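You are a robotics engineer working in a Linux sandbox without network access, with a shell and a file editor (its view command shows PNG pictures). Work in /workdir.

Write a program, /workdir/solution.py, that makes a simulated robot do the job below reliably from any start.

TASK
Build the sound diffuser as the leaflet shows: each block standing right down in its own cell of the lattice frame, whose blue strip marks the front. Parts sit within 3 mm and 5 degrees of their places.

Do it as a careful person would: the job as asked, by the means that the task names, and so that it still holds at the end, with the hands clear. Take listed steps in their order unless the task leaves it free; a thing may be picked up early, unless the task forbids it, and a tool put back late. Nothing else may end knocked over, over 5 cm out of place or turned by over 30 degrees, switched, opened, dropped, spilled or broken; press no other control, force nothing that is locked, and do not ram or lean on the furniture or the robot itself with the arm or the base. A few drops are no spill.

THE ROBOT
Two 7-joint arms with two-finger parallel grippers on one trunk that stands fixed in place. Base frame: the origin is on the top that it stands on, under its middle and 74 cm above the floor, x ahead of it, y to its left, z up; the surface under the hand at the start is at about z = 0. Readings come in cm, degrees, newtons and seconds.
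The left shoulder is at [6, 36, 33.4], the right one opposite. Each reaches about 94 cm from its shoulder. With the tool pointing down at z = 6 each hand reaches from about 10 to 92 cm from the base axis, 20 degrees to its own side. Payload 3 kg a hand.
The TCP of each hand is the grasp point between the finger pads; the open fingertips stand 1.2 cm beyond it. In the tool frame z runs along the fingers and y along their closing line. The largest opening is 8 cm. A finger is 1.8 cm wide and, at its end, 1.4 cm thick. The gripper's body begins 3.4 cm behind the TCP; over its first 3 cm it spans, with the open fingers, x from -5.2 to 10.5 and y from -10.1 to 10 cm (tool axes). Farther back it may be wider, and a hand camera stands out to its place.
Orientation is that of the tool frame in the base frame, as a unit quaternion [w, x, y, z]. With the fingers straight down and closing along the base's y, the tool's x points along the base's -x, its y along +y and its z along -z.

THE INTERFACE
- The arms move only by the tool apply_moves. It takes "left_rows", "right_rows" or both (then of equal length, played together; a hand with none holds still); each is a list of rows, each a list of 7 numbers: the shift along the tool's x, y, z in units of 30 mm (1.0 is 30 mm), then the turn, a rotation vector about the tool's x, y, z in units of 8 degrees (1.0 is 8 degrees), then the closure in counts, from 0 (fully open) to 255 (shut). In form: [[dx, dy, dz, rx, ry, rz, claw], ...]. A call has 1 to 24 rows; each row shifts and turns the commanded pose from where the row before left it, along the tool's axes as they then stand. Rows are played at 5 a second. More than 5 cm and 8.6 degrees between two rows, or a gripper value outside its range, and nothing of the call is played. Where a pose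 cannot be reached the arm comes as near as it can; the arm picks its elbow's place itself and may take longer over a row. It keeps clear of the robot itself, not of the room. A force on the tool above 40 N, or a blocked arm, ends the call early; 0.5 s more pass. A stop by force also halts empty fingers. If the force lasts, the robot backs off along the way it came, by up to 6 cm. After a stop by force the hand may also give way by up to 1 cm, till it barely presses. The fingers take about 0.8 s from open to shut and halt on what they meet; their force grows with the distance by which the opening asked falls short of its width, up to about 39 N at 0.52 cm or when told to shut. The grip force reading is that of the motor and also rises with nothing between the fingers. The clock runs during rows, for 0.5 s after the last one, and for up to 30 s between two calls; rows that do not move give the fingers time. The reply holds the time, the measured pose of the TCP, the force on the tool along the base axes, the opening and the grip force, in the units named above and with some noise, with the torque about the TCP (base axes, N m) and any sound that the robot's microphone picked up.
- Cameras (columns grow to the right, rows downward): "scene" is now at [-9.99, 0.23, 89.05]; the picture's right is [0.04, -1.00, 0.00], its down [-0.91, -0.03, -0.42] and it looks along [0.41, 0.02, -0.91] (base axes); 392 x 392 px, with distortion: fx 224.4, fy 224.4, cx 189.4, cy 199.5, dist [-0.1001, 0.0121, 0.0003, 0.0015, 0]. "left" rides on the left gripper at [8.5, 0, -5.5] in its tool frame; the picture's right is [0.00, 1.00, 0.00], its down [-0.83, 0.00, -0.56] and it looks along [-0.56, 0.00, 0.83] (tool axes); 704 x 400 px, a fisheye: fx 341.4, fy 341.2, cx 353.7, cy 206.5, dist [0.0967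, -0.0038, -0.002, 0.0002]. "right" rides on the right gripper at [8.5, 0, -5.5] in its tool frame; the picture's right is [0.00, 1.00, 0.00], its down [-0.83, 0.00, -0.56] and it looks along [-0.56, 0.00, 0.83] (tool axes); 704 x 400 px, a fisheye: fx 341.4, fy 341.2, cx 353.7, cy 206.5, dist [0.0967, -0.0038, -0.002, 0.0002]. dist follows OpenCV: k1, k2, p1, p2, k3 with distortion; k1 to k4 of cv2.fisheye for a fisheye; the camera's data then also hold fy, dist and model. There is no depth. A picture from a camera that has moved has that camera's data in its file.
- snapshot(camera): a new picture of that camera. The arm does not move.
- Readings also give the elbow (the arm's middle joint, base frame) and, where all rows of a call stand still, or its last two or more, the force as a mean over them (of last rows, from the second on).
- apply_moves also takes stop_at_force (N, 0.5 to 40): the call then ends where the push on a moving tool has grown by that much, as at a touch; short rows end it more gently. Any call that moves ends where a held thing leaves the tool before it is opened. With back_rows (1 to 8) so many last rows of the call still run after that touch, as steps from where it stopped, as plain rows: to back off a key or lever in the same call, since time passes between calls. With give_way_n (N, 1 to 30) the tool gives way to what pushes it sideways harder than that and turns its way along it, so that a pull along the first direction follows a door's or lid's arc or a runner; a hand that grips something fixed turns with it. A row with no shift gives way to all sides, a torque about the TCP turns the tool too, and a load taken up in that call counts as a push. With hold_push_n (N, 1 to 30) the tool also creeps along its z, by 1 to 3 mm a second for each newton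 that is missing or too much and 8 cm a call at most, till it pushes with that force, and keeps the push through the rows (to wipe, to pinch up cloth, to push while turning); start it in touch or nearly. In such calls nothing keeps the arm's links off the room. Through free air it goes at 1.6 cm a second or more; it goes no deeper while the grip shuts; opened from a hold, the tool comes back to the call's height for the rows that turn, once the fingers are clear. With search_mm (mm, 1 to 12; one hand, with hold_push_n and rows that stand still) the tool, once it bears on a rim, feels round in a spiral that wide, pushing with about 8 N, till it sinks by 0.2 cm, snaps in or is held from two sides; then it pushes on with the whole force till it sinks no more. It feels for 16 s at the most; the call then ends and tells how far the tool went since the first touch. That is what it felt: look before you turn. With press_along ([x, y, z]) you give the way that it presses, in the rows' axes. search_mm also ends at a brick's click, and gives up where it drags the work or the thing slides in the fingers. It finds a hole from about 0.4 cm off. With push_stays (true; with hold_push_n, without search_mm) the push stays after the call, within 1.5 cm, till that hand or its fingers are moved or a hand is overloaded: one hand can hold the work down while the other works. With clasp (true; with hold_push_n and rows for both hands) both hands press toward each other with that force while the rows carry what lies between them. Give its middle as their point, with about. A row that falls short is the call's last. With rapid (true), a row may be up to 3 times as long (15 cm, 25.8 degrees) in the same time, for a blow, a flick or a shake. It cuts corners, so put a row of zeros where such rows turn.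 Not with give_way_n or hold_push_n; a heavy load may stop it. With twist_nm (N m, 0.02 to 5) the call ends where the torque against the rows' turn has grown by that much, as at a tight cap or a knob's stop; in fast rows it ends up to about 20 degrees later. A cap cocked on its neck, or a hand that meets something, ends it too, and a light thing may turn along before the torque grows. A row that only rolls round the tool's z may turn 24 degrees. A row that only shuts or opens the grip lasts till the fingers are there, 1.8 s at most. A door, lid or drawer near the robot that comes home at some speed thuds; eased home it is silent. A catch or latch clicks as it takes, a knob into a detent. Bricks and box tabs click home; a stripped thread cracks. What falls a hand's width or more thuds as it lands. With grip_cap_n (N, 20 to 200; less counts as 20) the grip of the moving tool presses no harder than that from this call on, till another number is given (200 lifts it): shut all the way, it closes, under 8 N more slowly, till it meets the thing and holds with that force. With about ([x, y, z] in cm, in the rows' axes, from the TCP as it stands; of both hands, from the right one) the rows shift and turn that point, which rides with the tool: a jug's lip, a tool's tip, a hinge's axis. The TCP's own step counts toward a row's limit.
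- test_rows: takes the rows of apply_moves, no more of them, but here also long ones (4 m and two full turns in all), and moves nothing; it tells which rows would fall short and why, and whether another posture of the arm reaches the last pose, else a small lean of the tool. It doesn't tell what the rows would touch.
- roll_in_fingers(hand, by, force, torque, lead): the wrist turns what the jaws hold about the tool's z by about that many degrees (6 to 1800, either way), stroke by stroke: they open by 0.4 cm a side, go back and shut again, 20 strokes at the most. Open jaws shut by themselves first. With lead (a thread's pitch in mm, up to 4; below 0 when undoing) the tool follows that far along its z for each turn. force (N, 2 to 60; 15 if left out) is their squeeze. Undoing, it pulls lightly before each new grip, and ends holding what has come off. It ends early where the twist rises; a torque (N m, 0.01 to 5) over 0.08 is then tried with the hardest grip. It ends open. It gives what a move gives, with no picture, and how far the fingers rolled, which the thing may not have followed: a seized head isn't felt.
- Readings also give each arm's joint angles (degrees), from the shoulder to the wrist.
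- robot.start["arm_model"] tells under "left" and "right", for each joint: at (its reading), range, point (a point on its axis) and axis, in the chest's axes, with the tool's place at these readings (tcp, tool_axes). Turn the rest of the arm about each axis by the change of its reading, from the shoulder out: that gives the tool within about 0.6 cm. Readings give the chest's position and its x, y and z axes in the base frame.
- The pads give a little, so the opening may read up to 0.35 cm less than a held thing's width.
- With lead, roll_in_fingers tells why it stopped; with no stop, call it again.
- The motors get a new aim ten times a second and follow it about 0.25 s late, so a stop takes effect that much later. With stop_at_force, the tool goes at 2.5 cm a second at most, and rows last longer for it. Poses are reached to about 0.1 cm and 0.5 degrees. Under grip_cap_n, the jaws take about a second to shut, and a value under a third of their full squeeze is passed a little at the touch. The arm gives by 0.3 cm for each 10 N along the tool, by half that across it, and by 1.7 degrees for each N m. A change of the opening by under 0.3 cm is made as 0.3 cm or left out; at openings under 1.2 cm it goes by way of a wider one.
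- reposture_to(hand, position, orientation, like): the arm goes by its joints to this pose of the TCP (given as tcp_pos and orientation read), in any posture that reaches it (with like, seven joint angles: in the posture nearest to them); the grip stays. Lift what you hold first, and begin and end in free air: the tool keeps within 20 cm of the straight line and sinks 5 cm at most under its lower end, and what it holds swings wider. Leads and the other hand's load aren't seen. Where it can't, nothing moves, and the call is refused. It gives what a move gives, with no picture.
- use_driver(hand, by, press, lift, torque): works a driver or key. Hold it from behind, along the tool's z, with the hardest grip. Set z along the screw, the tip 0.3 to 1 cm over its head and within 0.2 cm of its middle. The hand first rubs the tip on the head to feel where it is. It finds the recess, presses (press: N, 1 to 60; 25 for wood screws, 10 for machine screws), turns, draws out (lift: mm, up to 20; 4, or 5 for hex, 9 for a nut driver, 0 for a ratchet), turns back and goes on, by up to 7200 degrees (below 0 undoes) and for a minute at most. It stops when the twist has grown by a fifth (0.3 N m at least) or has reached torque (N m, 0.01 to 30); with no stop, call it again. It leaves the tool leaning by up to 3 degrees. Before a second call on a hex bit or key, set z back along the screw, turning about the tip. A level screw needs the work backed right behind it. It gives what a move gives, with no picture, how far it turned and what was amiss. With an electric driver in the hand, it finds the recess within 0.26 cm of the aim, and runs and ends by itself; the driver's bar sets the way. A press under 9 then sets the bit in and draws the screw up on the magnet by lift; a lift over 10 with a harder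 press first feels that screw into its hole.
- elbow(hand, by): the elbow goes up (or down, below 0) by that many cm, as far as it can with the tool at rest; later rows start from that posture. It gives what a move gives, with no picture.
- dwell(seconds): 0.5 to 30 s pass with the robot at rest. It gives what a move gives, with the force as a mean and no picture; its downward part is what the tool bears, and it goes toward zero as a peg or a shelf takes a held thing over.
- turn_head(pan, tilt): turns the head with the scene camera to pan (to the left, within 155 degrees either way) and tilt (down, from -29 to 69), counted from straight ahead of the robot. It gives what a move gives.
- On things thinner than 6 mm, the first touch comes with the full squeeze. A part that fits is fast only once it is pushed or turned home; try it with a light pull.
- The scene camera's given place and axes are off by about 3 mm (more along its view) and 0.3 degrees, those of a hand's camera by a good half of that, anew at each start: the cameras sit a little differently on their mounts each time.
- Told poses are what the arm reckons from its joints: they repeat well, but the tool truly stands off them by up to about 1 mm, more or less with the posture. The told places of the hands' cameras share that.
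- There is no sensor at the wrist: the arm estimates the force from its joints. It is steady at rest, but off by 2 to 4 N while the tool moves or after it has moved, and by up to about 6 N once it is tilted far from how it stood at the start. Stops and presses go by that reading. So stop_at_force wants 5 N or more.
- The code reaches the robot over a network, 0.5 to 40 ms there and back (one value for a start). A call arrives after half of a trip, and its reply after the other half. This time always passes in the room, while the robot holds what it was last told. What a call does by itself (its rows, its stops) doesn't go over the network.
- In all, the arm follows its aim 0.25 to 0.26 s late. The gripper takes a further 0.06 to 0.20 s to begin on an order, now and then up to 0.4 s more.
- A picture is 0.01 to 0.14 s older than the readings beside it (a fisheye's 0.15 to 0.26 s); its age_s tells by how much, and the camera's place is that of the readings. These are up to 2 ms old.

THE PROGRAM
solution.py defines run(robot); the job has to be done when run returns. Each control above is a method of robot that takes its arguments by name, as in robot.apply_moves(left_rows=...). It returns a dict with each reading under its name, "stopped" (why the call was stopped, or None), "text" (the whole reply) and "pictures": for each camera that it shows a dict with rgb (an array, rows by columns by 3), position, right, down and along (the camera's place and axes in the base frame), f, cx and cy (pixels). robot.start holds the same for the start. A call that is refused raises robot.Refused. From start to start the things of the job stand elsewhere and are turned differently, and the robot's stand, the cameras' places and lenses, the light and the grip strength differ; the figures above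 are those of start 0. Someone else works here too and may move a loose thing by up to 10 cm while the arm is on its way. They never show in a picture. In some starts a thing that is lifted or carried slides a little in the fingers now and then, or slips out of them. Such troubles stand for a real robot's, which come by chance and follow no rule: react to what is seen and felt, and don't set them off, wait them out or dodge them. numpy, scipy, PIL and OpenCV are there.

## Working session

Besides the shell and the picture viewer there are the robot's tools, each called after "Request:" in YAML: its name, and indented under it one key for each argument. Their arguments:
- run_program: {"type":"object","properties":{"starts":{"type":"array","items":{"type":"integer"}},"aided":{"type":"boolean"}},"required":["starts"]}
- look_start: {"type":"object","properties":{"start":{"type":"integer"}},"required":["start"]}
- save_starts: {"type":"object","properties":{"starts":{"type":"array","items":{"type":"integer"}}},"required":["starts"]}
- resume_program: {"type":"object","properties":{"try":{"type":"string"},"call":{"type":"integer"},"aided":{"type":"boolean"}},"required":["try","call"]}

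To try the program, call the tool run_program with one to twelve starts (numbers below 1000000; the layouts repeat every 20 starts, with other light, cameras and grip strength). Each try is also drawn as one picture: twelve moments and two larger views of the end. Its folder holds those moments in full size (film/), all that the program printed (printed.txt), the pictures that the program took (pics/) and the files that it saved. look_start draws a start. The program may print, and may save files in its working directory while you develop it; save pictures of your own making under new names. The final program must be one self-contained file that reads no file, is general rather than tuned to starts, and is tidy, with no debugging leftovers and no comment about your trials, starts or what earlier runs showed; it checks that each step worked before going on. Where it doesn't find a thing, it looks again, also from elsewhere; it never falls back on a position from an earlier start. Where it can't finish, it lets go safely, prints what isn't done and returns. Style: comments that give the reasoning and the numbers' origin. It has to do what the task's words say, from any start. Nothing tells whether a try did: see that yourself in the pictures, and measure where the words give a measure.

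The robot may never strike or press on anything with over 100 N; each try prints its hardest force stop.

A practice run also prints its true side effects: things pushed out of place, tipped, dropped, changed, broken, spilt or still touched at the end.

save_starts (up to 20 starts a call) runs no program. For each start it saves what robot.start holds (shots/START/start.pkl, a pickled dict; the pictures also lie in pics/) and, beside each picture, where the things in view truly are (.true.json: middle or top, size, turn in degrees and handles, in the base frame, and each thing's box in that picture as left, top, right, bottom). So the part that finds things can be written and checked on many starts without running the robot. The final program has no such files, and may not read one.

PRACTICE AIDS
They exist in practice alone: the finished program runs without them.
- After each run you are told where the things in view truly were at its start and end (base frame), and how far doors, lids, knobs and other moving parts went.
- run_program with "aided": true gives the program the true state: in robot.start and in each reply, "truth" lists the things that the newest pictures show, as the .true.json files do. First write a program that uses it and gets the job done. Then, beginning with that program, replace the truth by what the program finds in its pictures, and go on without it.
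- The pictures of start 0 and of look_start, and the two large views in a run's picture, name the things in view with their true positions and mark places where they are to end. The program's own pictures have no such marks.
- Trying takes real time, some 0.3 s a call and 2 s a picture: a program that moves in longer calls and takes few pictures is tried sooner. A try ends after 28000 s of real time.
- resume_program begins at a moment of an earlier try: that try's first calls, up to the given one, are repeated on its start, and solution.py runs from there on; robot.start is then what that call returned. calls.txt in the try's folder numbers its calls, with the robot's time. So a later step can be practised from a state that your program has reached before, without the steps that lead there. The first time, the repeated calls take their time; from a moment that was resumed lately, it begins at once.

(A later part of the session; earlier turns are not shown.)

```bash
cd /workdir; cat src/e_job.py | sed -n 420,540p; cat src/d_arm.py
```

```text
    def carry_to_cell(self):
        """Bring the held block over a free cell of its colour, if this grip allows that. Tells which."""
        for _, cell, goal, in_way in self.settings(self.arm, self.held):
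            around = [block.top[2] for other, block in self.placed.items()
                      if max(abs(other[0] - cell[0]), abs(other[1] - cell[1])) == 1]
            way = not in_way and self.way_to(goal.shifted(UP * (max([RIM, *around]) + CARRY_ROOM - FLOOR)), goal)
            if way:
                note("carry", cell, round(goal.heading), "height", way[0].place[2], len(way), "merit", _) #DEV
                dev_drop(self, way) #DEV
                self.arm.follow(way)
                return cell
        return None

    def lower_into(self, cell):
        """Line the held block up by a picture of it and of the lattice, and lower it. Tells if it went in."""
        arm, view = self.arm, self.measure()
        if not view:
            return False
        frame = frame_as_seen(view, self.frame, [self.held.carried_by(arm.pose), *self.loose, *self.placed.values()])
        goal = self.aligned(self.seated(cell, frame).pose)
        foot = min((self.held.top, self.held.foot), key=lambda end: goal.apply(end)[2])
        arm.follow([goal.at_height(arm.pose.place[2])])
        arm.trim(goal, foot)
        if not arm.move(arm.pose.at_height(goal.place[2] + RIM + 0.4 - FLOOR), feel=8):
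            return False
        arm.trim(goal, foot)
        # The aim lies under the cell's floor, so that the move always ends by touch.
        arm.move(arm.pose.at_height(goal.place[2] - 1.3), feel=7, stride=0.3)
        note("foot", arm.pose.apply(foot), (arm.pose.apply(foot) - self.seated(cell).foot) * 10) #DEV
        if arm.pose.apply(foot)[2] > FLOOR + 0.5:
            arm.feel_in()
            note("foot2", arm.pose.apply(foot), (arm.pose.apply(foot) - self.seated(cell).foot) * 10) #DEV
        return arm.pose.apply(foot)[2] < RIM - 0.8

    def set_in(self):
        """Seat the held block. Tells whether it is out of the hand."""
        for _ in range(4):
            cell = self.carry_to_cell()
            if not cell:
                break
            if self.lower_into(cell):
                self.let_go()
                view, others = self.arm.look(), self.obstacles()
                block, share = fit_block(self.seated(cell), [view], others, (0.2, 0.2, 0.5, 1, 1, 3))
                keep("placed", block=self.seated(cell), others=others, frame=self.frame) #DEV
                note("placed", (block.pose.place - self.seated(cell).pose.place) * 10, block.lean, share) #DEV
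                if share < 0.4 or not self.is_seated(block, cell):
                    raise Trouble("the block does not stand right in its cell")
                self.placed[cell] = self.seated(cell)
                return True
        return False

    # ------------------------------------------------------------ the whole

    def recover(self):
        """After a trouble, get the hand empty and up, and find out where everything is."""
        if self.held and self.arm.holds_block:
            self.arm.follow([self.arm.pose.shifted(UP * CARRY_ROOM)])
            self.measure()
            self.set_aside()
        elif self.arm.claw == SHUT:
            self.let_go()
        self.survey()

    def step(self, colour):
        """Seat one block of a colour, or do one of the moves that lead to that."""
        choice = self.choose([block for block in self.loose if block.colour == colour], True)
        if not choice:
            raise Trouble(f"no {colour} block can be taken")
        self.take(*choice)
        if not (choice[0].to_cell and self.set_in()):
            self.set_aside()

    def build(self):
        """Seat the colours in the leaflet's order, till a last look over the table finds all cells filled."""
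        trouble, checked, attempts = None, False, collections.Counter()
        while self.to_do() or not checked:
            attempts[len(self.placed)] += 1
            if attempts[len(self.placed)] > ATTEMPTS:
                raise GiveUp(trouble or "no block could be brought to its cell")
            try:
                checked = False
                if trouble or not self.to_do():
                    self.recover()
                    checked = True
                else:
                    self.step(self.to_do()[0])
                trouble = None
            except (Trouble, self.robot.Refused) as error:
                note("TROUBLE", error) #DEV
                trouble = error

    def withdraw(self):
        """Leave the hands empty and clear of the work. A block still held is lowered till it rests."""
        arm = self.arm
        if arm.holds_block:
            arm.move(arm.pose.at_height(FINGERTIP), feel=7, stride=1.0)
        if arm.claw == SHUT:
            self.let_go()
        arm.get_ready()


def run(robot):
    job = Job(robot)
    try:
        job.prepare()
        job.build()
    except (GiveUp, Trouble, robot.Refused) as reason:
        left_over = ", ".join(job.to_do()) if job.plan else "all sixteen"
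        print(f"Not done ({reason}). Blocks that are not in their cells: {left_over or 'none known'}.")
    try:
        job.withdraw()
    except (Trouble, robot.Refused) as reason:
        print(f"The {job.arm.name} hand could not be drawn back ({reason}).")

# ---------------------------------------------------------------- the arms

class Trouble(Exception):
    """A step went wrong in a way that another look and another try may mend."""


class Arm:
    """One arm, with its gripper and its camera. Its poses are corrected by its calibration."""

    def __init__(self, robot, name):
        self.robot, self.name, self.side = robot, name, 1 if name == "left" else -1
        self.shoulder = np.array(SHOULDER) * [1, self.side, 1]
        self.readings, self.claw = robot.start, 0
        self.mount, self.offset, self.gap, self.table = Pose(), Pose(), np.zeros(3), None

    def read(self, what):
        return self.readings[f"{self.name}_{what}"]

    @property
    def pose(self):
        w, x, y, z = self.read("orientation")
        return self.offset @ Pose(self.read("tcp_pos") + self.gap, Rotation.from_quat([x, y, z, w]).as_matrix())

    @property
    def opening(self):
        return self.read("grip_width")

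    @property
    def holds_block(self):
        """The pads give a little, so a held block reads up to 0.35 under its width."""
        return self.claw == SHUT and SIDE - 0.45 < self.opening < SIDE + 0.15

    def bearing(self, pose):
        x, y, _ = pose.place - self.shoulder
        return np.degrees(np.arctan2(y, x))

    def wrist(self, pose):
        """About how far the last joint stands from the middle of its range (-209 to 119) there."""
        return wrapped(pose.heading - self.bearing(pose) + 45 * self.side)

    def between(self, start, goal, stride=3.5, swing=8.0):
        """Poses on the straight way to a goal, turning the way round that the wrist allows."""
        turn = self.wrist(goal) - self.wrist(start) + wrapped(self.bearing(goal) - self.bearing(start))
        rest = rotation_vector(start.axes.T @ turned(z=-turn) @ goal.axes)
        shift = goal.place - start.place
        count = 1 + int(max(np.linalg.norm(shift) / stride, (abs(turn) + np.linalg.norm(rest)) / swing))
        return [Pose(start.place + part * shift, turned(z=part * turn) @ start.axes @ turned(*part * rest))
                for part in np.arange(1, count + 1) / count]

    def rows(self, poses):
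        steps = [last.inverse() @ pose for last, pose in zip([self.pose, *poses], poses)]
        return {f"{self.name}_rows": [[*map(float, step.place / 3), *map(float, rotation_vector(step.axes) / 8),
                                       self.claw] for step in steps]}

    def reaches(self, route):
        """Ask whether the arm can follow a route, in rows as like the real ones as 24 of them allow."""
        for coarse in (1, 1.5, 2, 3, 5, 8):
            poses = [pose for start, goal in zip([self.pose, *route], route)
                     for pose in self.between(start, goal, 3.5 * coarse, 8.0 * coarse)]
            if len(poses) <= 24:
                break
        reply = self.robot.test_rows(**self.rows(poses[:24]))
        note("test", reply["text"][:200]) #DEV
        return "fall short" not in reply["text"]

    def move(self, goal, feel=None, stride=3.5):
        """Go straight to a pose; with feel, only till a touch of that force. Tells if it got through."""
        while True:
            poses = self.between(self.pose, goal, stride)
            self.readings = self.robot.apply_moves(**self.rows(poses[:24]),
                                                   **({"stop_at_force": feel} if feel else {}))
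            note("move", self.name, goal.place, round(goal.heading), "err", (self.pose.place - goal.place) * 10, rotation_vector(self.pose.axes @ goal.axes.T), self.read("ft_force"), self.opening, self.readings["stopped"]) #DEV
            if self.claw == SHUT and self.opening < SIDE - 1:
                raise Trouble("the block slipped out of the fingers")
            if self.readings["stopped"] or len(poses) <= 24:
                return not self.readings["stopped"]

    def follow(self, route, feel=None):
        for goal in route:
            if goal is not route[-1] and goal.distance(self.pose) < 0.4:
                continue
            if not self.move(goal, feel):
                raise Trouble(self.readings["stopped"])
            if np.linalg.norm(self.pose.place - goal.place) > 1.5:
                raise Trouble("the arm fell short")

    def repose(self, goal, like):
        """Go by the joints to a pose, in the posture nearest to some joint angles."""
        if np.abs(np.subtract(self.read("joint angles"), like)).max() < 8:
            return
        # Such a move may sink 5 cm under its lower end and has to pass over the leaflets. It also
        # swings wide, so it begins well away from the wall.
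        for way in (UP * (33 - self.pose.place[2]), [min(0, 39 - self.pose.place[0]), 0, 0]):
            if max(way[2], -way[0]) > 1:
                self.move(self.pose.shifted(way))
        x, y, z, w = map(float, Rotation.from_matrix(goal.axes).as_quat())
        self.readings = self.robot.reposture_to(hand=self.name, position=goal.place.tolist(),
                                                orientation=[w, x, y, z], like=like)
        note("repose", self.name, self.read("joint angles"), self.readings["stopped"]) #DEV
        if self.readings["stopped"]:
            raise Trouble(self.readings["stopped"])

    def draw_back(self):
        """From the start's pose over the leaflets' tops (27 cm), away from the wall, and only then up."""
        clear = self.pose.at_height(max(self.pose.place[2], 30))
        back = clear.shifted([min(0, 50 - clear.place[0]), 0, 0])
        self.follow([clear, back], feel=12)
        self.follow([back.at_height(36)])

    def park(self):
        """Out to the side, with the shoulder's narrow face toward the work."""
        self.repose(tool_pose([39, 64 * self.side, 39], 0), [41, -59, -59, 129, -47, 91, 0])

    def get_ready(self):
        """Elbow up, and the camera looking down on the middle of the table."""
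        self.repose(camera_pose([30, 8 * self.side, 43], -90 * self.side, 25), [60, -11, 0, 127, -12, 86, -27])

    def strain(self, pose):
        """From 0 for an easy pose to 1 and more for one that is hardly to be reached."""
        # The wrist's middle lies 21 cm behind the TCP and 8.8 cm off the tool's axis. The arm can
        # hold it 20 to 72 cm from the shoulder.
        wrist = pose.apply([*8.8 * unit(pose.inverse().apply(self.shoulder)[:2]), -21]) - self.shoulder
        stretch, outward = np.linalg.norm(wrist), unit(pose.place - self.shoulder - UP * (pose.place - self.shoulder)[2])
        # With the elbow up, the arm's two links (33 and 39 cm) set how far the forearm slants outward.
        # The fingers can slant only 33 degrees more than that.
        forearm = 78 + np.degrees(np.arcsin(wrist[2] / stretch)
                                  - np.arccos(min(1, (39 ** 2 + stretch ** 2 - 33 ** 2) / (2 * 39 * stretch))))
        fingers = np.degrees(np.arcsin(pose.axes[:, 2] @ outward))
        return (max(0, (24 - stretch) / 4, (stretch - 64) / 8) + max(0, fingers - forearm) / 20
                + (self.wrist(pose) / 170) ** 4)

    def trim(self, goal, point):
        """Bring a point of the tool's frame over its place at the goal.

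        The arm's aim moves in steps of 1 mm, so only shifts by whole steps land where they should.
        """
        for _ in range(3):
            self.rest()
            miss = (goal.apply(point) - self.pose.apply(point)) * [1, 1, 0]
            note("trim", miss * 10) #DEV
            if np.abs(miss).max() < 0.058 or not self.move(self.pose.shifted(miss.round(1)), feel=8):
                break

    def rest(self):
        self.readings = self.robot.dwell(seconds=0.6)

    def feel_in(self):
        """Press down gently, and feel round in a small spiral till what is held sinks in."""
        self.readings = self.robot.apply_moves(**self.rows([self.pose] * 2), hold_push_n=8, search_mm=3,
                                               press_along=(-UP @ self.pose.axes).tolist())
        note("feel_in", str(self.readings["stopped"])[30:90], self.readings.get(f"the {self.name} tool went since the first touch"), self.read("ft_force")) #DEV

    def grip(self, opening):
        self.claw = round(SHUT * (1 - opening / FULL_OPENING))
        self.readings = self.robot.apply_moves(**{f"{self.name}_rows": [[0] * 6 + [self.claw]]})
        note("grip", opening, self.opening, self.read("gripper_force"), self.read("ft_force"), self.readings["stopped"]) #DEV

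    def look(self):
        # A picture is up to 0.26 s older than the pose that comes with it, so the arm rests first.
        self.rest()
        view = View(self.robot.snapshot(camera=self.name)["pictures"][self.name])
        # The camera's told place and the tool's differ by a millimetre; the camera's is calibrated.
        self.gap += view.told.place - (self.offset.inverse() @ self.pose).apply(CAMERA_IN_TOOL)
        view.pose = self.offset @ view.told @ self.mount
        view.fingers = carried(hand_boxes(self.opening)[:4], self.pose)
        if self.table is None:
            self.table = view.table_hue()
        view.table = self.table
        keep("view", pose=view.pose, fingers=view.fingers, table=view.table, tool=self.pose) #DEV
        return view


def camera_pose(place, heading, pitch=0.0):
    """The tool's pose that brings its camera to a place. At a pitch of 34 that looks straight down."""
    return tool_pose(place, heading, pitch) @ Pose(-CAMERA_IN_TOOL)
```

```bash
cd /workdir; cat src/c_blocks.py; cat dev/wrap.py dev/lib.py dev/chk.py dev/lg.sh
```

```text
# ---------------------------------------------------------------- the blocks

DBG = [] #DEV
@functools.lru_cache
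def border_samples(colour):
    """Points along the border of a block's faces: place, face normal, outward, along."""
    half, axis, samples = np.array([SIDE, SIDE, LENGTH[colour]]) / 2, np.eye(3), []
    for normal, outward, along in itertools.permutations(range(3)):
        for a, b in itertools.product((-1, 1), repeat=2):
            for at in np.linspace(0.7 - half[along], half[along] - 0.7, 4 if along < 2 else 6):
                place = half * (a * axis[normal] + b * axis[outward]) + at * axis[along]
                samples.append((place, a * axis[normal], b * axis[outward], axis[along]))
    return np.array(samples).transpose(1, 0, 2)


def evidence(colour, places, axes, views, others, inset):
    """For each of many poses of a block, two figures up to 1: how far its colour is right just inside
    the borders of its faces, and how much more the picture changes across them than within."""
    border, normals, outwards = (part @ axes.transpose(0, 2, 1) for part in border_samples(colour)[:3])
    border = border + places[:, None]
    # White's shaded faces look like the table; of any block, one face looks up by 0.58 or more.
    telling = normals[..., 2] > (0.55 if colour == "white" else -1)
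    sums = np.zeros((4, len(places)))
    for view in views:
        weight = (normals * unit(view.pose.place - border)).sum(2)
        used = weight > 0.1
        used[used] = view.sees((border - inset * outwards)[used], others)
        deep, inner, outer = (view.hues_at(border[used] + step * inset * outwards[used]) for step in (-2.5, -1, 1))
        change = (np.abs(inner - outer) - np.abs(inner - deep)) @ [1, 0.7, 0.7]
        tone, edge = np.zeros((2, *used.shape))
        tone[used], edge[used] = likeness(colour, inner - view.table), np.clip(change / 0.2, -0.5, 1)
        sums += (np.array([tone * telling, telling, edge, np.ones_like(edge)]) * weight * used).sum(2)
    return sums[0] / (sums[1] + 2), sums[2] / (sums[3] + 4)       # what is hardly seen cannot score high


def block_scores(colour, places, axes, views, others, inset=0.3):
    tone, edge = evidence(colour, places, axes, views, others, inset)
    return tone * (0.3 + 0.7 * edge)


def block_score(block, views, others):
    return block_scores(block.colour, block.pose.place[None], block.pose.axes[None], views, others, 0.2)[0]


def fit_block(block, views, others, spread, reaches=(0.5, 0.3, 0.15, 0.1), axes=np.eye(3)):
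    """Fit a block to the edges in the pictures. Returns it, and the share of edges borne out.

    spread says how far it may shift along and turn about the axes; reaches are in cm.
    """
    border, normals, outwards, alongs = border_samples(block.colour)

    def moved(values):
        return Pose(block.pose.place + axes @ values[:3], turned(*axes @ values[3:]) @ block.pose.axes)

    def misses(values):
        pose = moved(values)
        return np.concatenate([edges.misses(view.project(pose.apply(places))) for view, places, edges in measured])

    values = np.zeros(6)
    for reach in reaches:
        pose, measured, pixels = moved(values), [], 0
        for view in views:
            to_eye = unit(view.pose.place - pose.apply(border)) @ pose.axes
            facing, next_facing = (normals * to_eye).sum(1)[:, None], (outwards * to_eye).sum(1)[:, None]
            # The edges are rounded: an outline lies where the line of sight grazes the rounding.
            bulge = np.where(next_facing < 0, facing * outwards - next_facing * normals, normals + outwards)
            places = border + ROUNDING * (unit(bulge) - normals - outwards)
            # An edge between two faces counts once, and only if both look wide enough to part it
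            # from the outline.
            used = ((facing > 0) & ((next_facing < 0) | ((next_facing > 0.15) & (facing > next_facing))))[:, 0]
            used &= view.sees(pose.apply(places), others)
            if used.any():
                pixels = max(2, round(reach * view.focal[0] / np.linalg.norm(view.pose.place - pose.place)))
                measured.append((view, places[used], Edges(
                    view, pose.apply(places[used]), 0.3 * alongs[used] @ pose.axes.T,
                    outwards[used] @ pose.axes.T, pixels)))
        if not measured:
            return block, 0.0
        weights = np.concatenate([edges.weight for _, _, edges in measured])
        values = adjust(misses, weights, values, spread, pixels / 2)
    share = (weights * (np.abs(misses(values)) < 1.2)).sum() / max(len(weights), 16)
    DBG[:] = [measured, misses(values), weights] #DEV
    return Block(block.colour, moved(values)), share


LEAST_QUALITY = 0.3
STANDS = (1.0, 1.0, 0.1, 0.3, 0.3, 15.0)     # the spread of a block that stands on something level


def fit_held(held, tool, view, others):
    """A block's pose in the tool's frame, and how well the picture bears it out.

    It may have slid and turned between the pads, so all such poses are tried; the best few are fitted.
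    """
    x, z, pitch = (part.ravel() for part in np.meshgrid(np.arange(-2.4, 2.5, 0.2), np.arange(-0.8, 3.1, 0.2),
                                                        np.arange(-39, 40, 3)))
    turns = Rotation.from_rotvec(np.outer(pitch, [0, 1, 0]), degrees=True).as_matrix()
    places, axes = turns @ held.pose.place + np.c_[x, 0 * x, z], turns @ held.pose.axes
    pinched = (np.abs(np.einsum("ni,nij->nj", [0, 0, 0.9] - places, axes)) < held.half + 0.4).all(1)
    places, axes = tool.apply(places[pinched]), tool.axes @ axes[pinched]
    scores = evidence(held.colour, places, axes, [view], others, 0.15)[1]
    starts = [held.carried_by(tool)]
    for _ in range(8):
        best = scores.argmax()
        starts.append(Block(held.colour, Pose(places[best], axes[best])))
        apart = np.linalg.norm(places - places[best], axis=1) + 2 * np.linalg.norm(axes - axes[best], axis=(1, 2))
        scores[apart < 0.8] = -1
    fits = []
    for start in starts:
        # The pads leave it free in their plane only.
        block, share = fit_block(start, [view], others, (0.3, 0.05, 0.3, 0.5, 2, 0.5), (0.25, 0.15, 0.1), tool.axes)
        edge = evidence(held.colour, block.pose.place[None], block.pose.axes[None], [view], others, 0.1)[1][0]
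        fits.append((block, (share + edge) / 2))
    # Wrong poses can score nearly as high, so the pose known before gives way only to a clearly better one.
    block, quality = max(fits, key=lambda fit: fit[1] + 0.1 * (fit is fits[0]))
    FITS[:] = fits #DEV
    return block.carried_by(tool.inverse()), quality
FITS = [] #DEV


def top_is_wrong(block, views, others):
    """Whether the pictures show the place of a block's top well, and not in the block's colour."""
    x, y = grid(*[np.linspace(-1.2, 1.2, 5)] * 2)
    points = block.pose.apply(np.stack([x, y, block.half[2] + 0 * x], -1))
    tones = np.concatenate([likeness(block.colour, view.hues_at(points) - view.table)[view.sees(points, others)]
                            for view in views])
    note("top", block.colour, len(tones), tones.mean() if len(tones) else 0) #DEV
    return len(tones) >= 25 and tones.mean() < 0.05


def best_standing(colour, foot, views, others, reach):
    """The best upright pose within reach of a foot point."""
    steps = np.linspace(-reach, reach, 5)
    poses = [Block.standing(colour, foot + [x, y, 0], heading).pose
             for x, y, heading in itertools.product(steps, steps, range(0, 90, 15))]
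    places, axes = np.array([pose.place for pose in poses]), np.array([pose.axes for pose in poses])
    return Block(colour, poses[block_scores(colour, places, axes, views, others).argmax()])


def confirm(block, views, others, spread=STANDS):
    """The block fitted to the pictures, and how well its edges and its colour bear that out."""
    block, share = fit_block(block, views, others, spread)
    return block, share * block_score(block, views, others)


def find_standing(colour, views, others, count):
    """Up to count blocks of a colour that stand on the table, besides the things already known."""
    x, y = grid(np.arange(-6, 62, 0.4), np.arange(-48, 48, 0.4))
    tops = np.stack([x, y, LENGTH[colour] + 0 * x], -1)
    total, seen = 0, 0.3
    for view in views:
        sees = view.sees(tops)
        total, seen = total + sees * likeness(colour, view.hues_at(tops) - view.table), seen + sees
    # A top is a patch of its colour, not a wide field of it like the floor beyond the table.
    promise = cv2.GaussianBlur(cv2.blur(total / seen, (7, 7)), (0, 0), 1.5) - cv2.blur(total / seen, (31, 31))
    guesses = []
    while promise.max() > 0.25 and len(guesses) < 24:
        foot = tops.reshape(-1, 3)[promise.argmax()] * [1, 1, 0]
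        promise[np.hypot(x - foot[0], y - foot[1]) < 2.2] = 0
        if clearance([Box(Pose(foot + 2 * UP), [1.0, 1.0, 1.9])], others) > 0:
            guess = best_standing(colour, foot, views, others, 1.0)
            guesses.append((block_score(guess, views, others), guess))
    found = []
    for _, guess in sorted(guesses, key=lambda pair: -pair[0]):
        if len(found) < count and clearance([guess], others + found) > -0.8:
            block, quality = confirm(guess, views, others + found)
            block.q = quality #DEV
            if quality > LEAST_QUALITY:
                found.append(block)
    return found


def likely_points(colour, views, others, near):
    """Points in space that look like this colour in all pictures, the likeliest first."""
    points = np.stack(np.meshgrid(np.arange(-6.0, 62), np.arange(-48.0, 49), np.arange(1.0, 20), indexing="ij"), -1)
    total, seen = 0, 0.5
    for view in views:
        sees = view.sees(points, others)
        total, seen = total + sees * likeness(colour, view.hues_at(points) - view.table), seen + sees
    promise = gaussian_filter((total / seen) ** 2, 0.8) / (1 + np.linalg.norm(points - near, axis=-1) / 25)
    while promise.max() > 0.03:
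        point = points.reshape(-1, 3)[promise.argmax()]
        promise[np.linalg.norm(points - point, axis=-1) < 5] = 0
        yield point


def find_fallen(colour, point, views, others, random):
    """The block, in any pose, that takes in a point and is borne out best, and its quality.

    Many poses are drawn, half of them flat on a face, and then ever closer ones round the best.
    """
    half, count = np.array([SIDE, SIDE, LENGTH[colour]]) / 2, 2000
    flat = (Rotation.from_rotvec(np.outer(random.uniform(0, np.pi, count), UP))
            * Rotation.from_rotvec(np.outer(random.random(count) < 0.75, [0, np.pi / 2, 0])))
    turns = Rotation.concatenate([flat, Rotation.random(count, random)])
    places = point - turns.apply(random.uniform(-1, 1, (2 * count, 3)) * half)
    for inset, shift, swing in ((0.8, 0.7, 10), (0.6, 0.5, 8), (0.5, 0.4, 6), (0.4, 0.25, 4), (0.3, 0.15, 2), (0.3, 0, 0)):
        axes = turns.as_matrix()
        places[:, 2] = np.maximum(places[:, 2], np.abs(axes[:, 2]) @ half)      # not under the table
        best = np.argsort(-block_scores(colour, places, axes, views, others, inset))[:40].repeat(16)
        fresh = (np.arange(len(best)) % 16 > 0)[:, None]
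        places = places[best] + fresh * random.normal(0, shift, (len(best), 3))
        turns = Rotation.from_rotvec(fresh * random.normal(0, swing, (len(best), 3)), degrees=True) * turns[best]
    fits = [confirm(Block(colour, Pose(place, axes)), views, others, (1, 1, 1, 10, 10, 10))
            for place, axes in zip(places[::64], turns.as_matrix()[::64])]
    # Two blocks cannot be in one place: that is a known block seen again.
    blocks = [box for box in others if isinstance(box, Block)]
    return max(((block, quality * (clearance([block], blocks) > -0.6)) for block, quality in fits),
               key=lambda fit: fit[1])


def bare_spots(views, known):
    """Places on the table, in easy reach, with nothing unknown within 7 cm: there it has its own hue."""
    x, y = grid(np.arange(5.0, 57), np.arange(-48.0, 49))
    points = np.stack([x, y, 0 * x], -1)
    seen = np.array([view.sees(points, known, 1.5) for view in views])
    hues = np.array([view.hues_at(points) - view.table for view in views])
    odd = (seen & (np.abs(hues[..., 1] - hues[..., 0]) > 0.25)).sum(0) > seen.sum(0) / 2
    bare = cv2.distanceTransform(np.pad(~odd, 1).astype(np.uint8), cv2.DIST_L2, 3)[1:-1, 1:-1] > 7
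    easy = np.hypot(x - SHOULDER[0], np.abs(y) - SHOULDER[1]) > 23
    return points[bare & easy & (x % 3 == 0) & (y % 3 == 0)]

# ===== DEV WRAPPER
import pickle as _pk, time as _tm, traceback as _tb
np.set_printoptions(linewidth=300, suppress=True, precision=2)
_LOG = []; _CALLS = []
def note(*a):
    _LOG.append("%3d %6.1f " % (len(_CALLS), _T[0]) + " ".join(("%.2f" % x) if isinstance(x, (float, np.floating)) else str(x) for x in a))
_T = [0.0]
def _raw(x):
    if isinstance(x, Block): return ("Block", x.colour, _raw(x.pose))
    if isinstance(x, Box): return ("Box", _raw(x.pose), x.half)
    if isinstance(x, Pose): return ("Pose", x.place.copy(), x.axes.copy())
    if isinstance(x, list): return [_raw(y) for y in x]
    return x
def keep(tag, **k):
    _CALLS[-1][2].setdefault("keep", {})[tag] = {a: _raw(b) for a, b in k.items()}
class _Rec:
    def __init__(s, r): s._r = r; s.start = r.start; s.Refused = r.Refused; s.tr = {}
    def __getattr__(s, name):
        def f(**k):
            try: r = getattr(s._r, name)(**k)
            except s.Refused as e:
                _CALLS.append((name, k, None)); note("REFUSED", name, e); raise
            _T[0] = r.get("time_s", _T[0])
            keep = {a: b for a, b in r.items() if a not in ("pictures", "truth")}
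            keep["pictures"] = {c: {a: (cv2.imencode(".png", np.asarray(b))[1] if a == "rgb" else b) for a, b in p.items()} for c, p in r.get("pictures", {}).items()}
            if name == "snapshot": keep["truth"] = r.get("truth")
            _CALLS.append((name, k, keep))
            snd = [l[:200] for l in str(r.get("text", "")).split("\n") if name not in ("snapshot", "test_rows") and not l.startswith(("left_", "right_", "time_s", "chest", "head pan", "left joints", "right joints", "stopped", "stops so far", "hardest press", "the left tool went", "the right tool went")) and l]
            if snd: note("SOUND", snd)
            return r
        return f
DROP = 0.0
SALT = 0
_RND = [None]; _DROPS = [0]
def dev_drop(job, way):
    if _RND[0] is None: _RND[0] = np.random.default_rng([SALT, int(abs(job.robot.start["left_tcp_pos"][1]) * 100)])
    r = _RND[0]
    if r.random() >= DROP: return
    arm = job.arm; arm.follow(way[:1])
    poses = [p for a, b in zip(way, way[1:]) for p in arm.between(a, b)]
    n = int(r.random() ** 0.7 * len(poses))
    if n: arm.readings = job.robot.apply_moves(**arm.rows(poses[:min(n, 24)]))
    if n > 24: arm.readings = job.robot.apply_moves(**arm.rows(poses[24:min(n, 48)]))
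    n = min(n, 48)
    rows = arm.rows((poses[n:] + poses[-1:] * 3)[:3])
    for row in list(rows.values())[0]: row[6] = 90
    note("FAKEDROP", job.held.colour, job.held.carried_by(arm.pose).foot); _DROPS[0] += 1
    arm.readings = job.robot.apply_moves(**rows)
    arm.rest(); arm.grip(0)
    raise Trouble("fake slip")
_run = run
def run(robot):
    t = _tm.process_time()
    try: _run(_Rec(robot))
    except Exception:
        note("CRASH", _tb.format_exc()); print(_LOG[-1][-300:])
    open("notes.txt", "w").write("\n".join(_LOG) + "\n")
    _pk.dump(({a: b for a, b in robot.start.items() if a != "pictures"}, _CALLS), open("calls.pkl", "wb"))
    print("cpu %d robot %d calls %d troubles %d" % (_tm.process_time() - t, _T[0], len(_CALLS), sum("TROUBLE" in l for l in _LOG)), "drops", _DROPS[0], "slid", sum("SLID" in l for l in _LOG))
import pickle,json,time,glob
import numpy as np
for f in sorted(glob.glob('/workdir/src/*.py')): exec(compile(open(f).read(),f,'exec'))
np.set_printoptions(linewidth=200,suppress=True,precision=2)
def tool(s,h):
    w,x,y,z=s[h+'_orientation']; return Pose(s[h+'_tcp_pos'],Rotation.from_quat([x,y,z,w]).as_matrix())
def oldview(l):
    if l[1]=='scene': return View(l[2]['pictures']['scene'])
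    return View(l[2]['pictures'][l[1]],[b.carried_by(tool(l[3],l[1])) for b in hand_boxes(l[3][l[1]+'_grip_width'])[:4]])
OLD=[f'/workdir/runs/004_start{s}/log.pkl' for s in range(20,30)]+[f'/workdir/runs/005_start{s}/log.pkl' for s in [30,31,33,36,38,39]]
def note(*a): pass
def keep(*a,**k): pass
def cook(x):
    if isinstance(x,list): return [cook(y) for y in x]
    if isinstance(x,tuple) and len(x)==3 and isinstance(x[0],str):
        if x[0]=='Block': return Block(x[1],cook(x[2]))
        if x[0]=='Box': return Box(cook(x[1]),x[2])
        if x[0]=='Pose': return Pose(x[1],x[2])
    return x
class Run:
    def __init__(s,name):
        s.name=name; s.start,s.calls=pickle.load(open(f'/workdir/runs/{name}/calls.pkl','rb'))
        s.snaps=[i+1 for i,c in enumerate(s.calls) if c[0]=='snapshot']
    def rgb(s,i): return cv2.imdecode(list(s.calls[i-1][2]['pictures'].values())[0]['rgb'],1)
    def kept(s,i,tag):
        k=s.calls[i-1][2].get('keep',{}).get(tag); return k and {a:cook(b) for a,b in k.items()}
    def tagged(s,tag): return [i for i in s.snaps if tag in s.calls[i-1][2].get('keep',{})]
    def truth(s,i): return s.calls[i-1][2].get('truth')
    def view(s,i):
        p=dict(list(s.calls[i-1][2]['pictures'].values())[0]); p['rgb']=s.rgb(i); v=View(p); k=s.kept(i,'view')
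        if k: v.pose,v.fingers,v.table,v.tool=k['pose'],k['fingers'],k['table'],k['tool']
        return v
def draw(im,v,box,col=(0,255,0),sc=1):
    c=box.corners()
    for a in range(8):
        for b in (1,2,4):
            if not a&b:
                p=(v.project(c[a]+(c[a|b]-c[a])*np.linspace(0,1,12)[:,None])+0.5)*sc-0.5
                cv2.polylines(im,[(p*16).astype(np.int32)],False,col,1,cv2.LINE_AA,4)
def mont(ims,cols,out='/tmp/m.png'):
    ims=list(ims)
    while len(ims)%cols: ims.append(ims[0]*0)
    cv2.imwrite(out,np.vstack([np.hstack(ims[i:i+cols]) for i in range(0,len(ims),cols)]))
class _Rb: start=pickle.load(open('/workdir/shots/0/start.pkl','rb'))
PLAN={(r,c):dict(T='teal',W='white',B='black',O='orange')[k] for r,row in enumerate('TWBO BOTW WBOT OTWB'.split()) for c,k in enumerate(row)}
def job_at(R,i):
    """rebuild a Job from the newest sight picture at or before call i"""
    n=max(t for t in R.tagged('sight') if t<=i); k=R.kept(n,'sight'); j=Job(_Rb); j.plan=PLAN
    j.fixed=[b for b in k['others'] if not isinstance(b,Block)]; j.frame=[b for b in j.fixed if abs(b.half[0]-JIG_HALF)<1e-6][0].pose.at_height(0)
    for b in [b for b in k['others'] if isinstance(b,Block)]+[k['block']]:
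        c=[c for c in PLAN if np.linalg.norm(j.seated(c).pose.place-b.pose.place)<0.3]
        if c: j.placed[c[0]]=b
        else: j.loose.append(b)
    return j,k['block']
# python3 dev/chk.py 019 : per run: events and whether the truth last seen has all 16 in their cells
exec(open('/workdir/dev/lib.py').read())
import sys,os
for r in sorted(glob.glob(f'/workdir/runs/{sys.argv[1]}_*'),key=os.path.getmtime):
    R=Run(os.path.basename(r)); N=open(r+'/notes.txt').read(); out=''
    if R.tagged('placed'):
        f=R.kept(R.tagged('placed')[-1],'placed')['frame']; T=[t for i in R.snaps[-4:] for t in (R.truth(i) or [])]; bad=[]
        for c,col in PLAN.items():
            p=f.apply([(1.5-c[0])*PITCH,(1.5-c[1])*PITCH,FLOOR+LENGTH[col]/2])
            if not any(t['name'].startswith(col) and np.hypot(*(p-t['centre'])[:2])<0.8 and abs(p[2]-t['centre'][2])<0.15 and min(t['tilt'],180-t['tilt'])<3 for t in T): bad.append((c,col[0]))
        out='ALL16' if not bad else f'BAD {len(bad)} {bad[:3]}'
    print(R.name,out,{k:N.count(k) for k in ('FAKEDROP','TROUBLE','slipped','SLID','aside','feel_in','UPSET','CRASH','passed its limit','blocked') if k in N})
#!/bin/bash
# lg.sh run [pattern] [width]
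grep -a "${2:-TROU\|SOUND\|REFU\|choose\|aside\|down }" /workdir/runs/$1/notes.txt | cut -c1-${3:-170}
```

```bash
cd /workdir; cat src/b_vision.py
```

```text
# ---------------------------------------------------------------- pictures

def soft(value, threshold, width):
    """A smooth step from 0 to 1 round the threshold."""
    return 0.5 + 0.5 * np.tanh((value - threshold) / width)


def pick(image, pixels):
    """The image's values at pixel places of any shape, interpolated."""
    flat = np.asarray(pixels, np.float32).reshape(-1, 2)
    padded = np.pad(flat, ((0, -len(flat) % 1024 + 1024), (0, 0))).reshape(-1, 1024, 2)
    values = cv2.remap(image, padded, None, cv2.INTER_LINEAR, borderMode=cv2.BORDER_REPLICATE)
    return values.reshape(-1, *image.shape[2:])[:len(flat)].reshape(pixels.shape[:-1] + image.shape[2:])


def grid(first, second):
    return np.meshgrid(first, second, indexing="ij")


class View:
    """One picture, with the camera's pose and the fingers that stand in it."""

    def __init__(self, shot, fingers=()):
        self.told = Pose(shot["position"], Rotation.from_matrix(
            np.array([shot["right"], shot["down"], shot["along"]]).T).as_matrix())
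        self.pose, self.fingers = self.told, list(fingers)
        self.focal, self.middle = np.array([shot["f"], shot["fy"]]), np.array([shot["cx"], shot["cy"]])
        self.lens, self.fisheye = np.array(shot["dist"], float), shot["model"] == "fisheye"
        rgb = np.asarray(shot["rgb"], np.float32)
        self.size = np.array(rgb.shape[1::-1])
        # Blur spreads light, not grey values: only in linear light does an edge lie unbiased.
        self.light = (rgb / 255) ** 2.2
        # Hues are log(red/green) and log(blue/green), which shade hardly alters, and log(green).
        logs = np.log(cv2.GaussianBlur(rgb, (0, 0), 1.0 if self.fisheye else 0.6) + 4)
        self.hues = np.dstack([logs[..., 0] - logs[..., 1], logs[..., 2] - logs[..., 1], logs[..., 1]])
        self.table = None                 # the table's hue in this camera, once it is known

    def project(self, points, pose=None):
        pose = pose or self.pose
        x, y, z = np.moveaxis((points - pose.place) @ pose.axes, -1, 0)
        if self.fisheye:
            radius = np.hypot(x, y) + 1e-9
            angle = np.minimum(np.arctan2(radius, z), 1.5)
            scale = angle * np.polyval([*self.lens[::-1], 1], angle * angle) / radius
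            x, y = x * scale, y * scale
        else:
            k1, k2, p1, p2, k3 = self.lens
            x, y = x / np.maximum(z, 0.1), y / np.maximum(z, 0.1)
            r2 = x * x + y * y
            scale = np.polyval([k3, k2, k1, 1], r2)
            x, y = (x * scale + 2 * p1 * x * y + p2 * (r2 + 2 * x * x),
                    y * scale + 2 * p2 * x * y + p1 * (r2 + 2 * y * y))
        return np.stack([x, y], -1) * self.focal + self.middle

    def inside(self, pixels, border=4):
        return ((pixels > border) & (pixels < self.size - 1 - border)).all(-1)

    def sees(self, points, boxes=(), margin=0.15):
        """Which points lie in the picture with no finger and none of the boxes before them."""
        seen = self.inside(self.project(points))
        if not seen.any():
            return seen
        middle = points.reshape(-1, 3).mean(0)
        extent, sight = np.linalg.norm(points - middle, axis=-1).max(), middle - self.pose.place
        for box in [*self.fingers, *boxes]:
            to_box = box.pose.place - self.pose.place
            beside = to_box - sight * np.clip(to_box @ sight / (sight @ sight), 0, 1)
            if np.linalg.norm(beside) > extent + np.linalg.norm(box.half + margin):
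                continue
            origin, rays = -to_box @ box.pose.axes, (points - self.pose.place) @ box.pose.axes + 1e-9
            near, far = (-box.half - margin - origin) / rays, (box.half + margin - origin) / rays
            enter, leave = np.minimum(near, far).max(-1), np.maximum(near, far).min(-1)
            seen &= ~((enter < leave) & (enter < 1) & (leave > 0))
        return seen

    def hues_at(self, points):
        return pick(self.hues, self.project(points))

    def table_hue(self):
        """Most of the work area is bare table: its median hue holds this camera's colour cast."""
        x, y = grid(np.arange(0.0, 55), np.arange(-40.0, 41))
        points = np.stack([x, y, 0 * x], -1)
        return np.median(self.hues_at(points)[self.sees(points)], 0)


def likeness(colour, hues):
    """From 0 to 1, how far hues (less the table's) are those of a block of this colour."""
    red, blue, level = np.moveaxis(hues, -1, 0)
    if colour == "teal":          # red -0.4 to -0.9
        return soft(-red, 0.27, 0.08)
    if colour == "orange":        # red 0.26 to 0.65; the guitar's lacquer lies beyond
        return soft(red, 0.2, 0.05) * soft(-red, -0.85, 0.08) * soft(-blue, -0.05, 0.05)
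    if colour == "black":         # level -0.5 to -1.8, without hue
        return soft(-level, 0.42, 0.1) * soft(-np.abs(red + 0.04), -0.24, 0.05)
    # White is bluer (blue less red 0.25 to 0.37) and brighter than the table, on its upper faces.
    return soft(blue - red, 0.17, 0.05) * soft(level, -0.05, 0.15) * soft(red, -0.3, 0.05)


class Edges:
    """Where a picture shows the edges that a model expects at some points.

    With walls set, only a fall of brightness along `outward` counts, else any change of colour.
    """

    def __init__(self, view, points, along, outward, reach, walls=False):
        pixels = view.project(points)
        tangent = view.project(points + along) - pixels
        self.normal = unit(tangent)[:, ::-1] * [1, -1]
        self.normal *= np.sign(((view.project(points + 0.1 * outward) - pixels) * self.normal).sum(1)
                               + 1e-9)[:, None]
        steps = np.arange(-reach - 2.5, reach + 2.6, 0.5)
        patch = (pixels[:, None, None] + self.normal[:, None, None] * steps[:, None, None]
                 + tangent[:, None, None] * np.linspace(-1, 1, 9)[:, None])
        profile = pick(view.light, patch).mean(2)
        slope = 2 * gaussian_filter1d(profile, 1.4, axis=1, order=1) / (profile.mean(1, keepdims=True) + 0.001)
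        if walls:
            strength = -slope.mean(2)
        else:                     # hue counts more than brightness, which shadows change too
            strength = np.sqrt(slope.mean(2) ** 2 + 5 * slope.var(2))
        best = 5 + (strength * np.exp(-0.35 * (steps / reach) ** 2))[:, 5:-5].argmax(1)
        before, peak, after = (strength[np.arange(len(best)), best + k] for k in (-1, 0, 1))
        bend = before - 2 * peak + after - 1e-9
        between = 0.5 * (before - after) / bend
        self.offset = steps[best] + 0.5 * np.clip(between, -1, 1)
        self.found = pixels + self.normal * self.offset[:, None]
        # A slope of 0.04 per pixel is about what grain and wood figure reach.
        self.weight = np.clip((peak - 0.03) / 0.07, 0, 1) * (bend < 0) * (np.abs(between) < 1.2)

    def misses(self, pixels):
        return ((pixels - self.found) * self.normal).sum(1)


def adjust(misses, weights, values, spread, tolerance):
    """Robust least squares on edge misses (pixels), holding the values near 0 by their spread."""
    base = misses(values)
    slopes = np.array([(misses(values + 0.01 * step) - base) / 0.01 for step in np.eye(len(values))]).T
    prior, change = np.diag(np.asarray(spread, float) ** -2), np.zeros(len(values))
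    for _ in range(6):
        # Neighbouring points share their errors, so each counts as good to one pixel only.
        weight = weights / (1 + ((base + slopes @ change) / tolerance) ** 2) ** 2
        change = -np.linalg.solve(slopes.T * weight @ slopes + prior, slopes.T * weight @ base + prior @ values)
    return values + change


# ---------------------------------------------------------------- the frame
# The frame's pose lies on the table under its middle, with x away from the blue strip.

def wall_edges():
    """Points on both edges of every wall's top, between the crossings: place, along, outward."""
    places, alongs, outwards = [], [], []
    for across, along in (np.eye(3)[[0, 1]], np.eye(3)[[1, 0]]):
        for wall, cell, part, side in itertools.product(range(-2, 3), range(4), (-0.2, 0.2), (-1, 1)):
            places.append(across * (wall * PITCH + side * WALL / 2)
                          + along * (cell - 1.5 + part) * PITCH + UP * RIM)
            alongs.append(along * 0.8)
            outwards.append(across * side)
    return np.array(places), np.array(alongs), np.array(outwards)


def wall_contrast(view, frame):
    """How much brighter the walls' tops are than what lies beside them, were the frame there."""
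    places, _, outwards = wall_edges()
    on, off = frame.apply(places - outwards * WALL / 2), frame.apply(places + outwards * 0.3)
    contrast = np.clip(view.hues_at(on)[:, 2] - view.hues_at(off)[:, 2], -0.3, 0.3)
    return (contrast * view.sees(on)).mean()


def find_frame(view):
    """The frame's rough pose from its blue strip, or None. The leaflet's strips are far shorter."""
    xs, ys = np.arange(0, 65, 0.2), np.arange(-40, 40, 0.2)
    x, y = grid(xs, ys)
    points = np.stack([x, y, FLOOR + 0 * x], -1)
    hues = view.hues_at(points) - view.table
    blue = (hues[..., 1] > 0.6) & (hues[..., 1] - hues[..., 0] > 0.8) & view.sees(points)
    count, labels = cv2.connectedComponents(blue.astype(np.uint8))
    frames = []
    for label in range(1, count):
        spots = points[labels == label][:, :2]
        if len(spots) < 100:
            continue
        across, along = np.linalg.eigh(np.cov(spots.T))[1].T
        if abs(np.ptp(spots @ along) - STRIP_LENGTH) > 2.0 or (spots @ across).std() > 0.7:
            continue
        for back in (across, -across):
            frames.append(Pose([*(spots.mean(0) + back * STRIP_AHEAD), 0],
                               turned(z=np.degrees(np.arctan2(back[1], back[0])))))
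    shifts = [[a, b, 0, 0, 0, c] for a in np.arange(-0.8, 0.9, 0.2) for b in np.arange(-0.8, 0.9, 0.2)
              for c in (-2, -1, 0, 1, 2)]
    best = max((frame.nudged(shift) for frame in frames for shift in shifts),
               key=lambda frame: wall_contrast(view, frame), default=None)
    return best if best and wall_contrast(view, best) > 0.06 else None


def lattice_edges(view, frame, boxes, reach):
    """The points of the walls' edges that a picture can show, and where it does show them."""
    places, alongs, outwards = wall_edges()
    seen = view.sees(frame.apply(places), boxes, 0.4)
    return places[seen], Edges(view, frame.apply(places[seen]), alongs[seen] @ frame.axes.T,
                               outwards[seen] @ frame.axes.T, reach, walls=True)


def frame_as_seen(view, frame, boxes):
    """The frame's pose in this very picture: an arm's error changes by some 0.5 mm with its posture."""
    values = np.zeros(6)
    for reach in (3, 2):
        places, edges = lattice_edges(view, frame.nudged(values), boxes, reach)
        values = adjust(lambda change: edges.misses(view.project(frame.nudged(change).apply(places))),
                        edges.weight, values, [0.05, 0.05, 0.03, 0.03, 0.03, 0.15], 1.0)
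    return frame.nudged(values)


def calibrate(views, frame, boxes):
    """Fit an arm's pictures of the lattice to the frame's pose.

    Two small errors explain them all: the camera's on its mount, and the arm's own, which near
    the frame is one rigid shift. Returns both, and the share of edges within a pixel.
    """
    spread = [0.15] * 3 + [0.15] * 3 + [0.4, 0.4, 0.1, 0.08, 0.08, 0.8]

    def errors(values):
        return Pose().nudged(values[:6]), frame.nudged(values[6:]) @ frame.inverse()

    def misses(values):
        mount, offset = errors(values)
        return np.concatenate([edges.misses(view.project(frame.apply(places), offset @ view.told @ mount))
                               for view, (places, edges) in zip(views, measured)])

    values = np.zeros(12)
    for reach in (7, 6, 4, 3, 2, 2):
        mount, offset = errors(values)
        for view in views:
            view.pose = offset @ view.told @ mount
        measured = [lattice_edges(view, frame, boxes, reach) for view in views]
        weights = np.concatenate([edges.weight for _, edges in measured])
        values = adjust(misses, weights, values, spread, reach / 2)
    return (*errors(values), (weights * (np.abs(misses(values)) < 1)).sum() / max(weights.sum(), 200))


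# ---------------------------------------------------------------- the leaflet

def read_plan(view, frame):
    """Find the leaflet's view "from above" and read it: (plan, the sheet as a box), or None.

    The picture is laid flat on planes behind the frame. The plan is a grid of sixteen plain
    squares over a blue bar, four of each colour; its printed size tells the right plane.
    plan[row, column] counts from the back and from the left, as the leaflet is read.
    """
    step = PLAN_PITCH / 12
    rise, across = grid(np.arange(20, -3, -step), np.arange(35, -35, -step))
    cells = list(itertools.product(range(4), repeat=2))
    best_score, best = 0.1, None
    for distance, heading in itertools.product(np.arange(13.0, 27), (-10, -5, 0, 5, 10)):
        sheet = frame @ Pose([distance, 0, 0], turned(z=heading) @ turned(y=SHEET_LEAN))
        points = sheet.apply(np.stack([0 * rise, across, rise], -1))
        hues = view.hues_at(points)
        mean = cv2.blur(hues, (9, 9))
        mottle = np.sqrt(np.maximum(cv2.blur(hues ** 2, (9, 9)) - mean ** 2, 0).sum(2))
        bar = cv2.blur(hues[..., 1] - hues[..., 0], (41, 1))

        def part(image, row, column):
            return image[row:len(image) - 50 + row, column:image.shape[1] - 40 + column]

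        squares = np.array([part(mean, 12 * row, 12 * column) for row, column in cells])
        by_red = np.argsort(squares[..., 0], 0)
        red = np.take_along_axis(squares[..., 0], by_red, 0)
        level = np.sort(np.take_along_axis(squares[..., 2], by_red[4:12], 0), 0)
        margin = np.minimum.reduce([red[4] - red[3], red[12] - red[11], level[4] - level[3],
                                    part(bar, 45, 18) - (squares[..., 1] - squares[..., 0]).mean(0)])
        mottled = np.mean([part(mottle, 12 * row, 12 * column) for row, column in cells], 0)
        score = np.minimum(margin, 0.3) - mottled
        at = np.unravel_index(score.argmax(), score.shape)
        if score[at] > best_score:
            best_score, order = score[at], by_red[:, at[0], at[1]]
            greys = sorted(order[4:12], key=lambda index: squares[index][at][2])
            colours = ["teal"] * 4 + ["black"] * 4 + ["white"] * 4 + ["orange"] * 4
            plan = {cells[index]: colour for index, colour in zip([*order[:4], *greys, *order[12:]], colours)}
            middle = across[at] - 1.5 * PLAN_PITCH + PLAN_OFF_MIDDLE
            # The box is made thick, to take in the stand behind the sheet.
            best = plan, Box(sheet @ Pose([8, middle, SHEET[1] / 2]), [8.5, SHEET[0] / 2 + 1, SHEET[1] / 2 + 0.5])
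    return best
```

```bash
cd /workdir; ls runs | tail -20; ls dev; cat dev/build.py dev/buildx.py dev/show.py dev/kin.py; df -h /workdir | tail -1
```

```text
015_start4
015_start5
016_start4
017_start0
017_start16
017_start4
017_start5
018_start0
018_start16
018_start4
019_start1
019_start16
019_start6
019_start7
019_start8
019_start9
020_start10
020_start11
020_start12
020_start16
base.py
build.py
buildx.py
cam.py
chk.py
exp1.py
exp2.py
exp3.py
f1.py
h1.py
h2.py
h3.py
h4.py
kin.py
layouts.py
lg.sh
lib.py
mont.py
plan.py
show.py
sub.py
t1.py
t2.py
t3.py
t4.py
t5.py
t6.py
t7.py
t8.py
t9.py
u1.py
u2.py
wrap.py
import glob,sys
src="\n".join(open(f).read() for f in sorted(glob.glob('/workdir/src/*.py')))
if len(sys.argv)>1 and sys.argv[1]=='final':
    src="".join(l for l in src.splitlines(True) if not l.rstrip().endswith('#DEV'))
else:
    src+=open('/workdir/dev/wrap.py').read()
    if len(sys.argv)>2: src=src.replace('DROP = 0.0','DROP = '+sys.argv[1]).replace('SALT = 0','SALT = '+sys.argv[2])
compile(src,'solution.py','exec'); open('/workdir/solution.py','w').write(src); print(len(src.splitlines()),'lines')
import glob,sys
src="\n".join(open(f).read() for f in sorted(glob.glob('/workdir/src/*.py')))+"\n"+open(sys.argv[1]).read()+open('/workdir/dev/wrap.py').read()
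compile(src,'solution.py','exec'); open('/workdir/solution.py','w').write(src)
# python3 dev/show.py run out cols scale call1 call2 ... : montage of snapshots (first snapshot at or after each call number; 'a-b' all in range)
import sys,pickle,cv2,numpy as np
run,out,cols,scale=sys.argv[1],sys.argv[2],int(sys.argv[3]),float(sys.argv[4])
st,C=pickle.load(open(f'/workdir/runs/{run}/calls.pkl','rb'))
snaps=[i+1 for i,c in enumerate(C) if c[0]=='snapshot']; sel=[]
for a in sys.argv[5:]:
    if '-' in a: lo,hi=map(int,a.split('-')); sel+=[i for i in snaps if lo<=i<=hi]
    else: sel.append(min(snaps,key=lambda i:abs(i-int(a))))
ims=[]
for i in sel:
    p=list(C[i-1][2]['pictures'].values())[0]; im=cv2.imdecode(p['rgb'],1)[...,::-1]
    im=cv2.resize(im,(int(704*scale),int(400*scale)),interpolation=cv2.INTER_AREA if scale<1 else cv2.INTER_CUBIC)
    cv2.putText(im,str(i),(3,14),0,0.5,(0,255,255),1); ims.append(im)
while len(ims)%cols: ims.append(ims[0]*0)
cv2.imwrite(out,np.vstack([np.hstack(ims[i:i+cols]) for i in range(0,len(ims),cols)]))
exec(open('/workdir/dev/lib.py').read())
from scipy.optimize import least_squares
M=pickle.load(open('/workdir/shots/0/start.pkl','rb'))['arm_model']
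def fk(h,q):
    m=M[h]; T=Pose([0,0,33.4]); pts=[]
    for a,p,at,qq in zip(m['axis'],m['point'],m['at'],q):
        pts.append(T.apply(p)); R=turned(*(unit(np.array(a))*(qq-at))); T=T@Pose(p-R@p,R)
    return T@Pose(m['tcp'],np.array(m['tool_axes']).T),np.array(pts)
def swivel(h,pts):
    u=unit(pts[5]-pts[0]); e=pts[3]-pts[0]; up=unit(UP-u*u[2]); return np.degrees(np.arctan2(e@np.cross(up,u),e@up))*(1 if h=='left' else -1)
def ik(h,P,sw,q0=None):
    s=1 if h=='left' else -1; b=np.degrees(np.arctan2(P.place[1]-36*s,P.place[0]-6))
    q0=q0 if q0 is not None else [-s*b,-10,0,130,0,50,s*(wrapped(P.heading-b+45*s)-45*s)]
    def f(q):
        T,p=fk(h,q); return [*(T.place-P.place),*rotation_vector(T.axes@P.axes.T),swivel(h,p)-sw]
    r=least_squares(f,q0); return r.x,r.cost
if __name__=='__main__':
  for h,s in (('left',1),('right',-1)):
    for pl,hd in (([42,0,34],-90),([44,68,40],0),([36,-6,34],-90)):
        for sw in (0,25,45,-25):
            P=tool_pose([pl[0],pl[1]*s,pl[2]],hd*s); q,c=ik(h,P,sw); print(h,pl,sw,q.round(),round(c,3),fk(h,q)[1][3].round())
/dev/vda        252G  3.5G   78G   5% /
```

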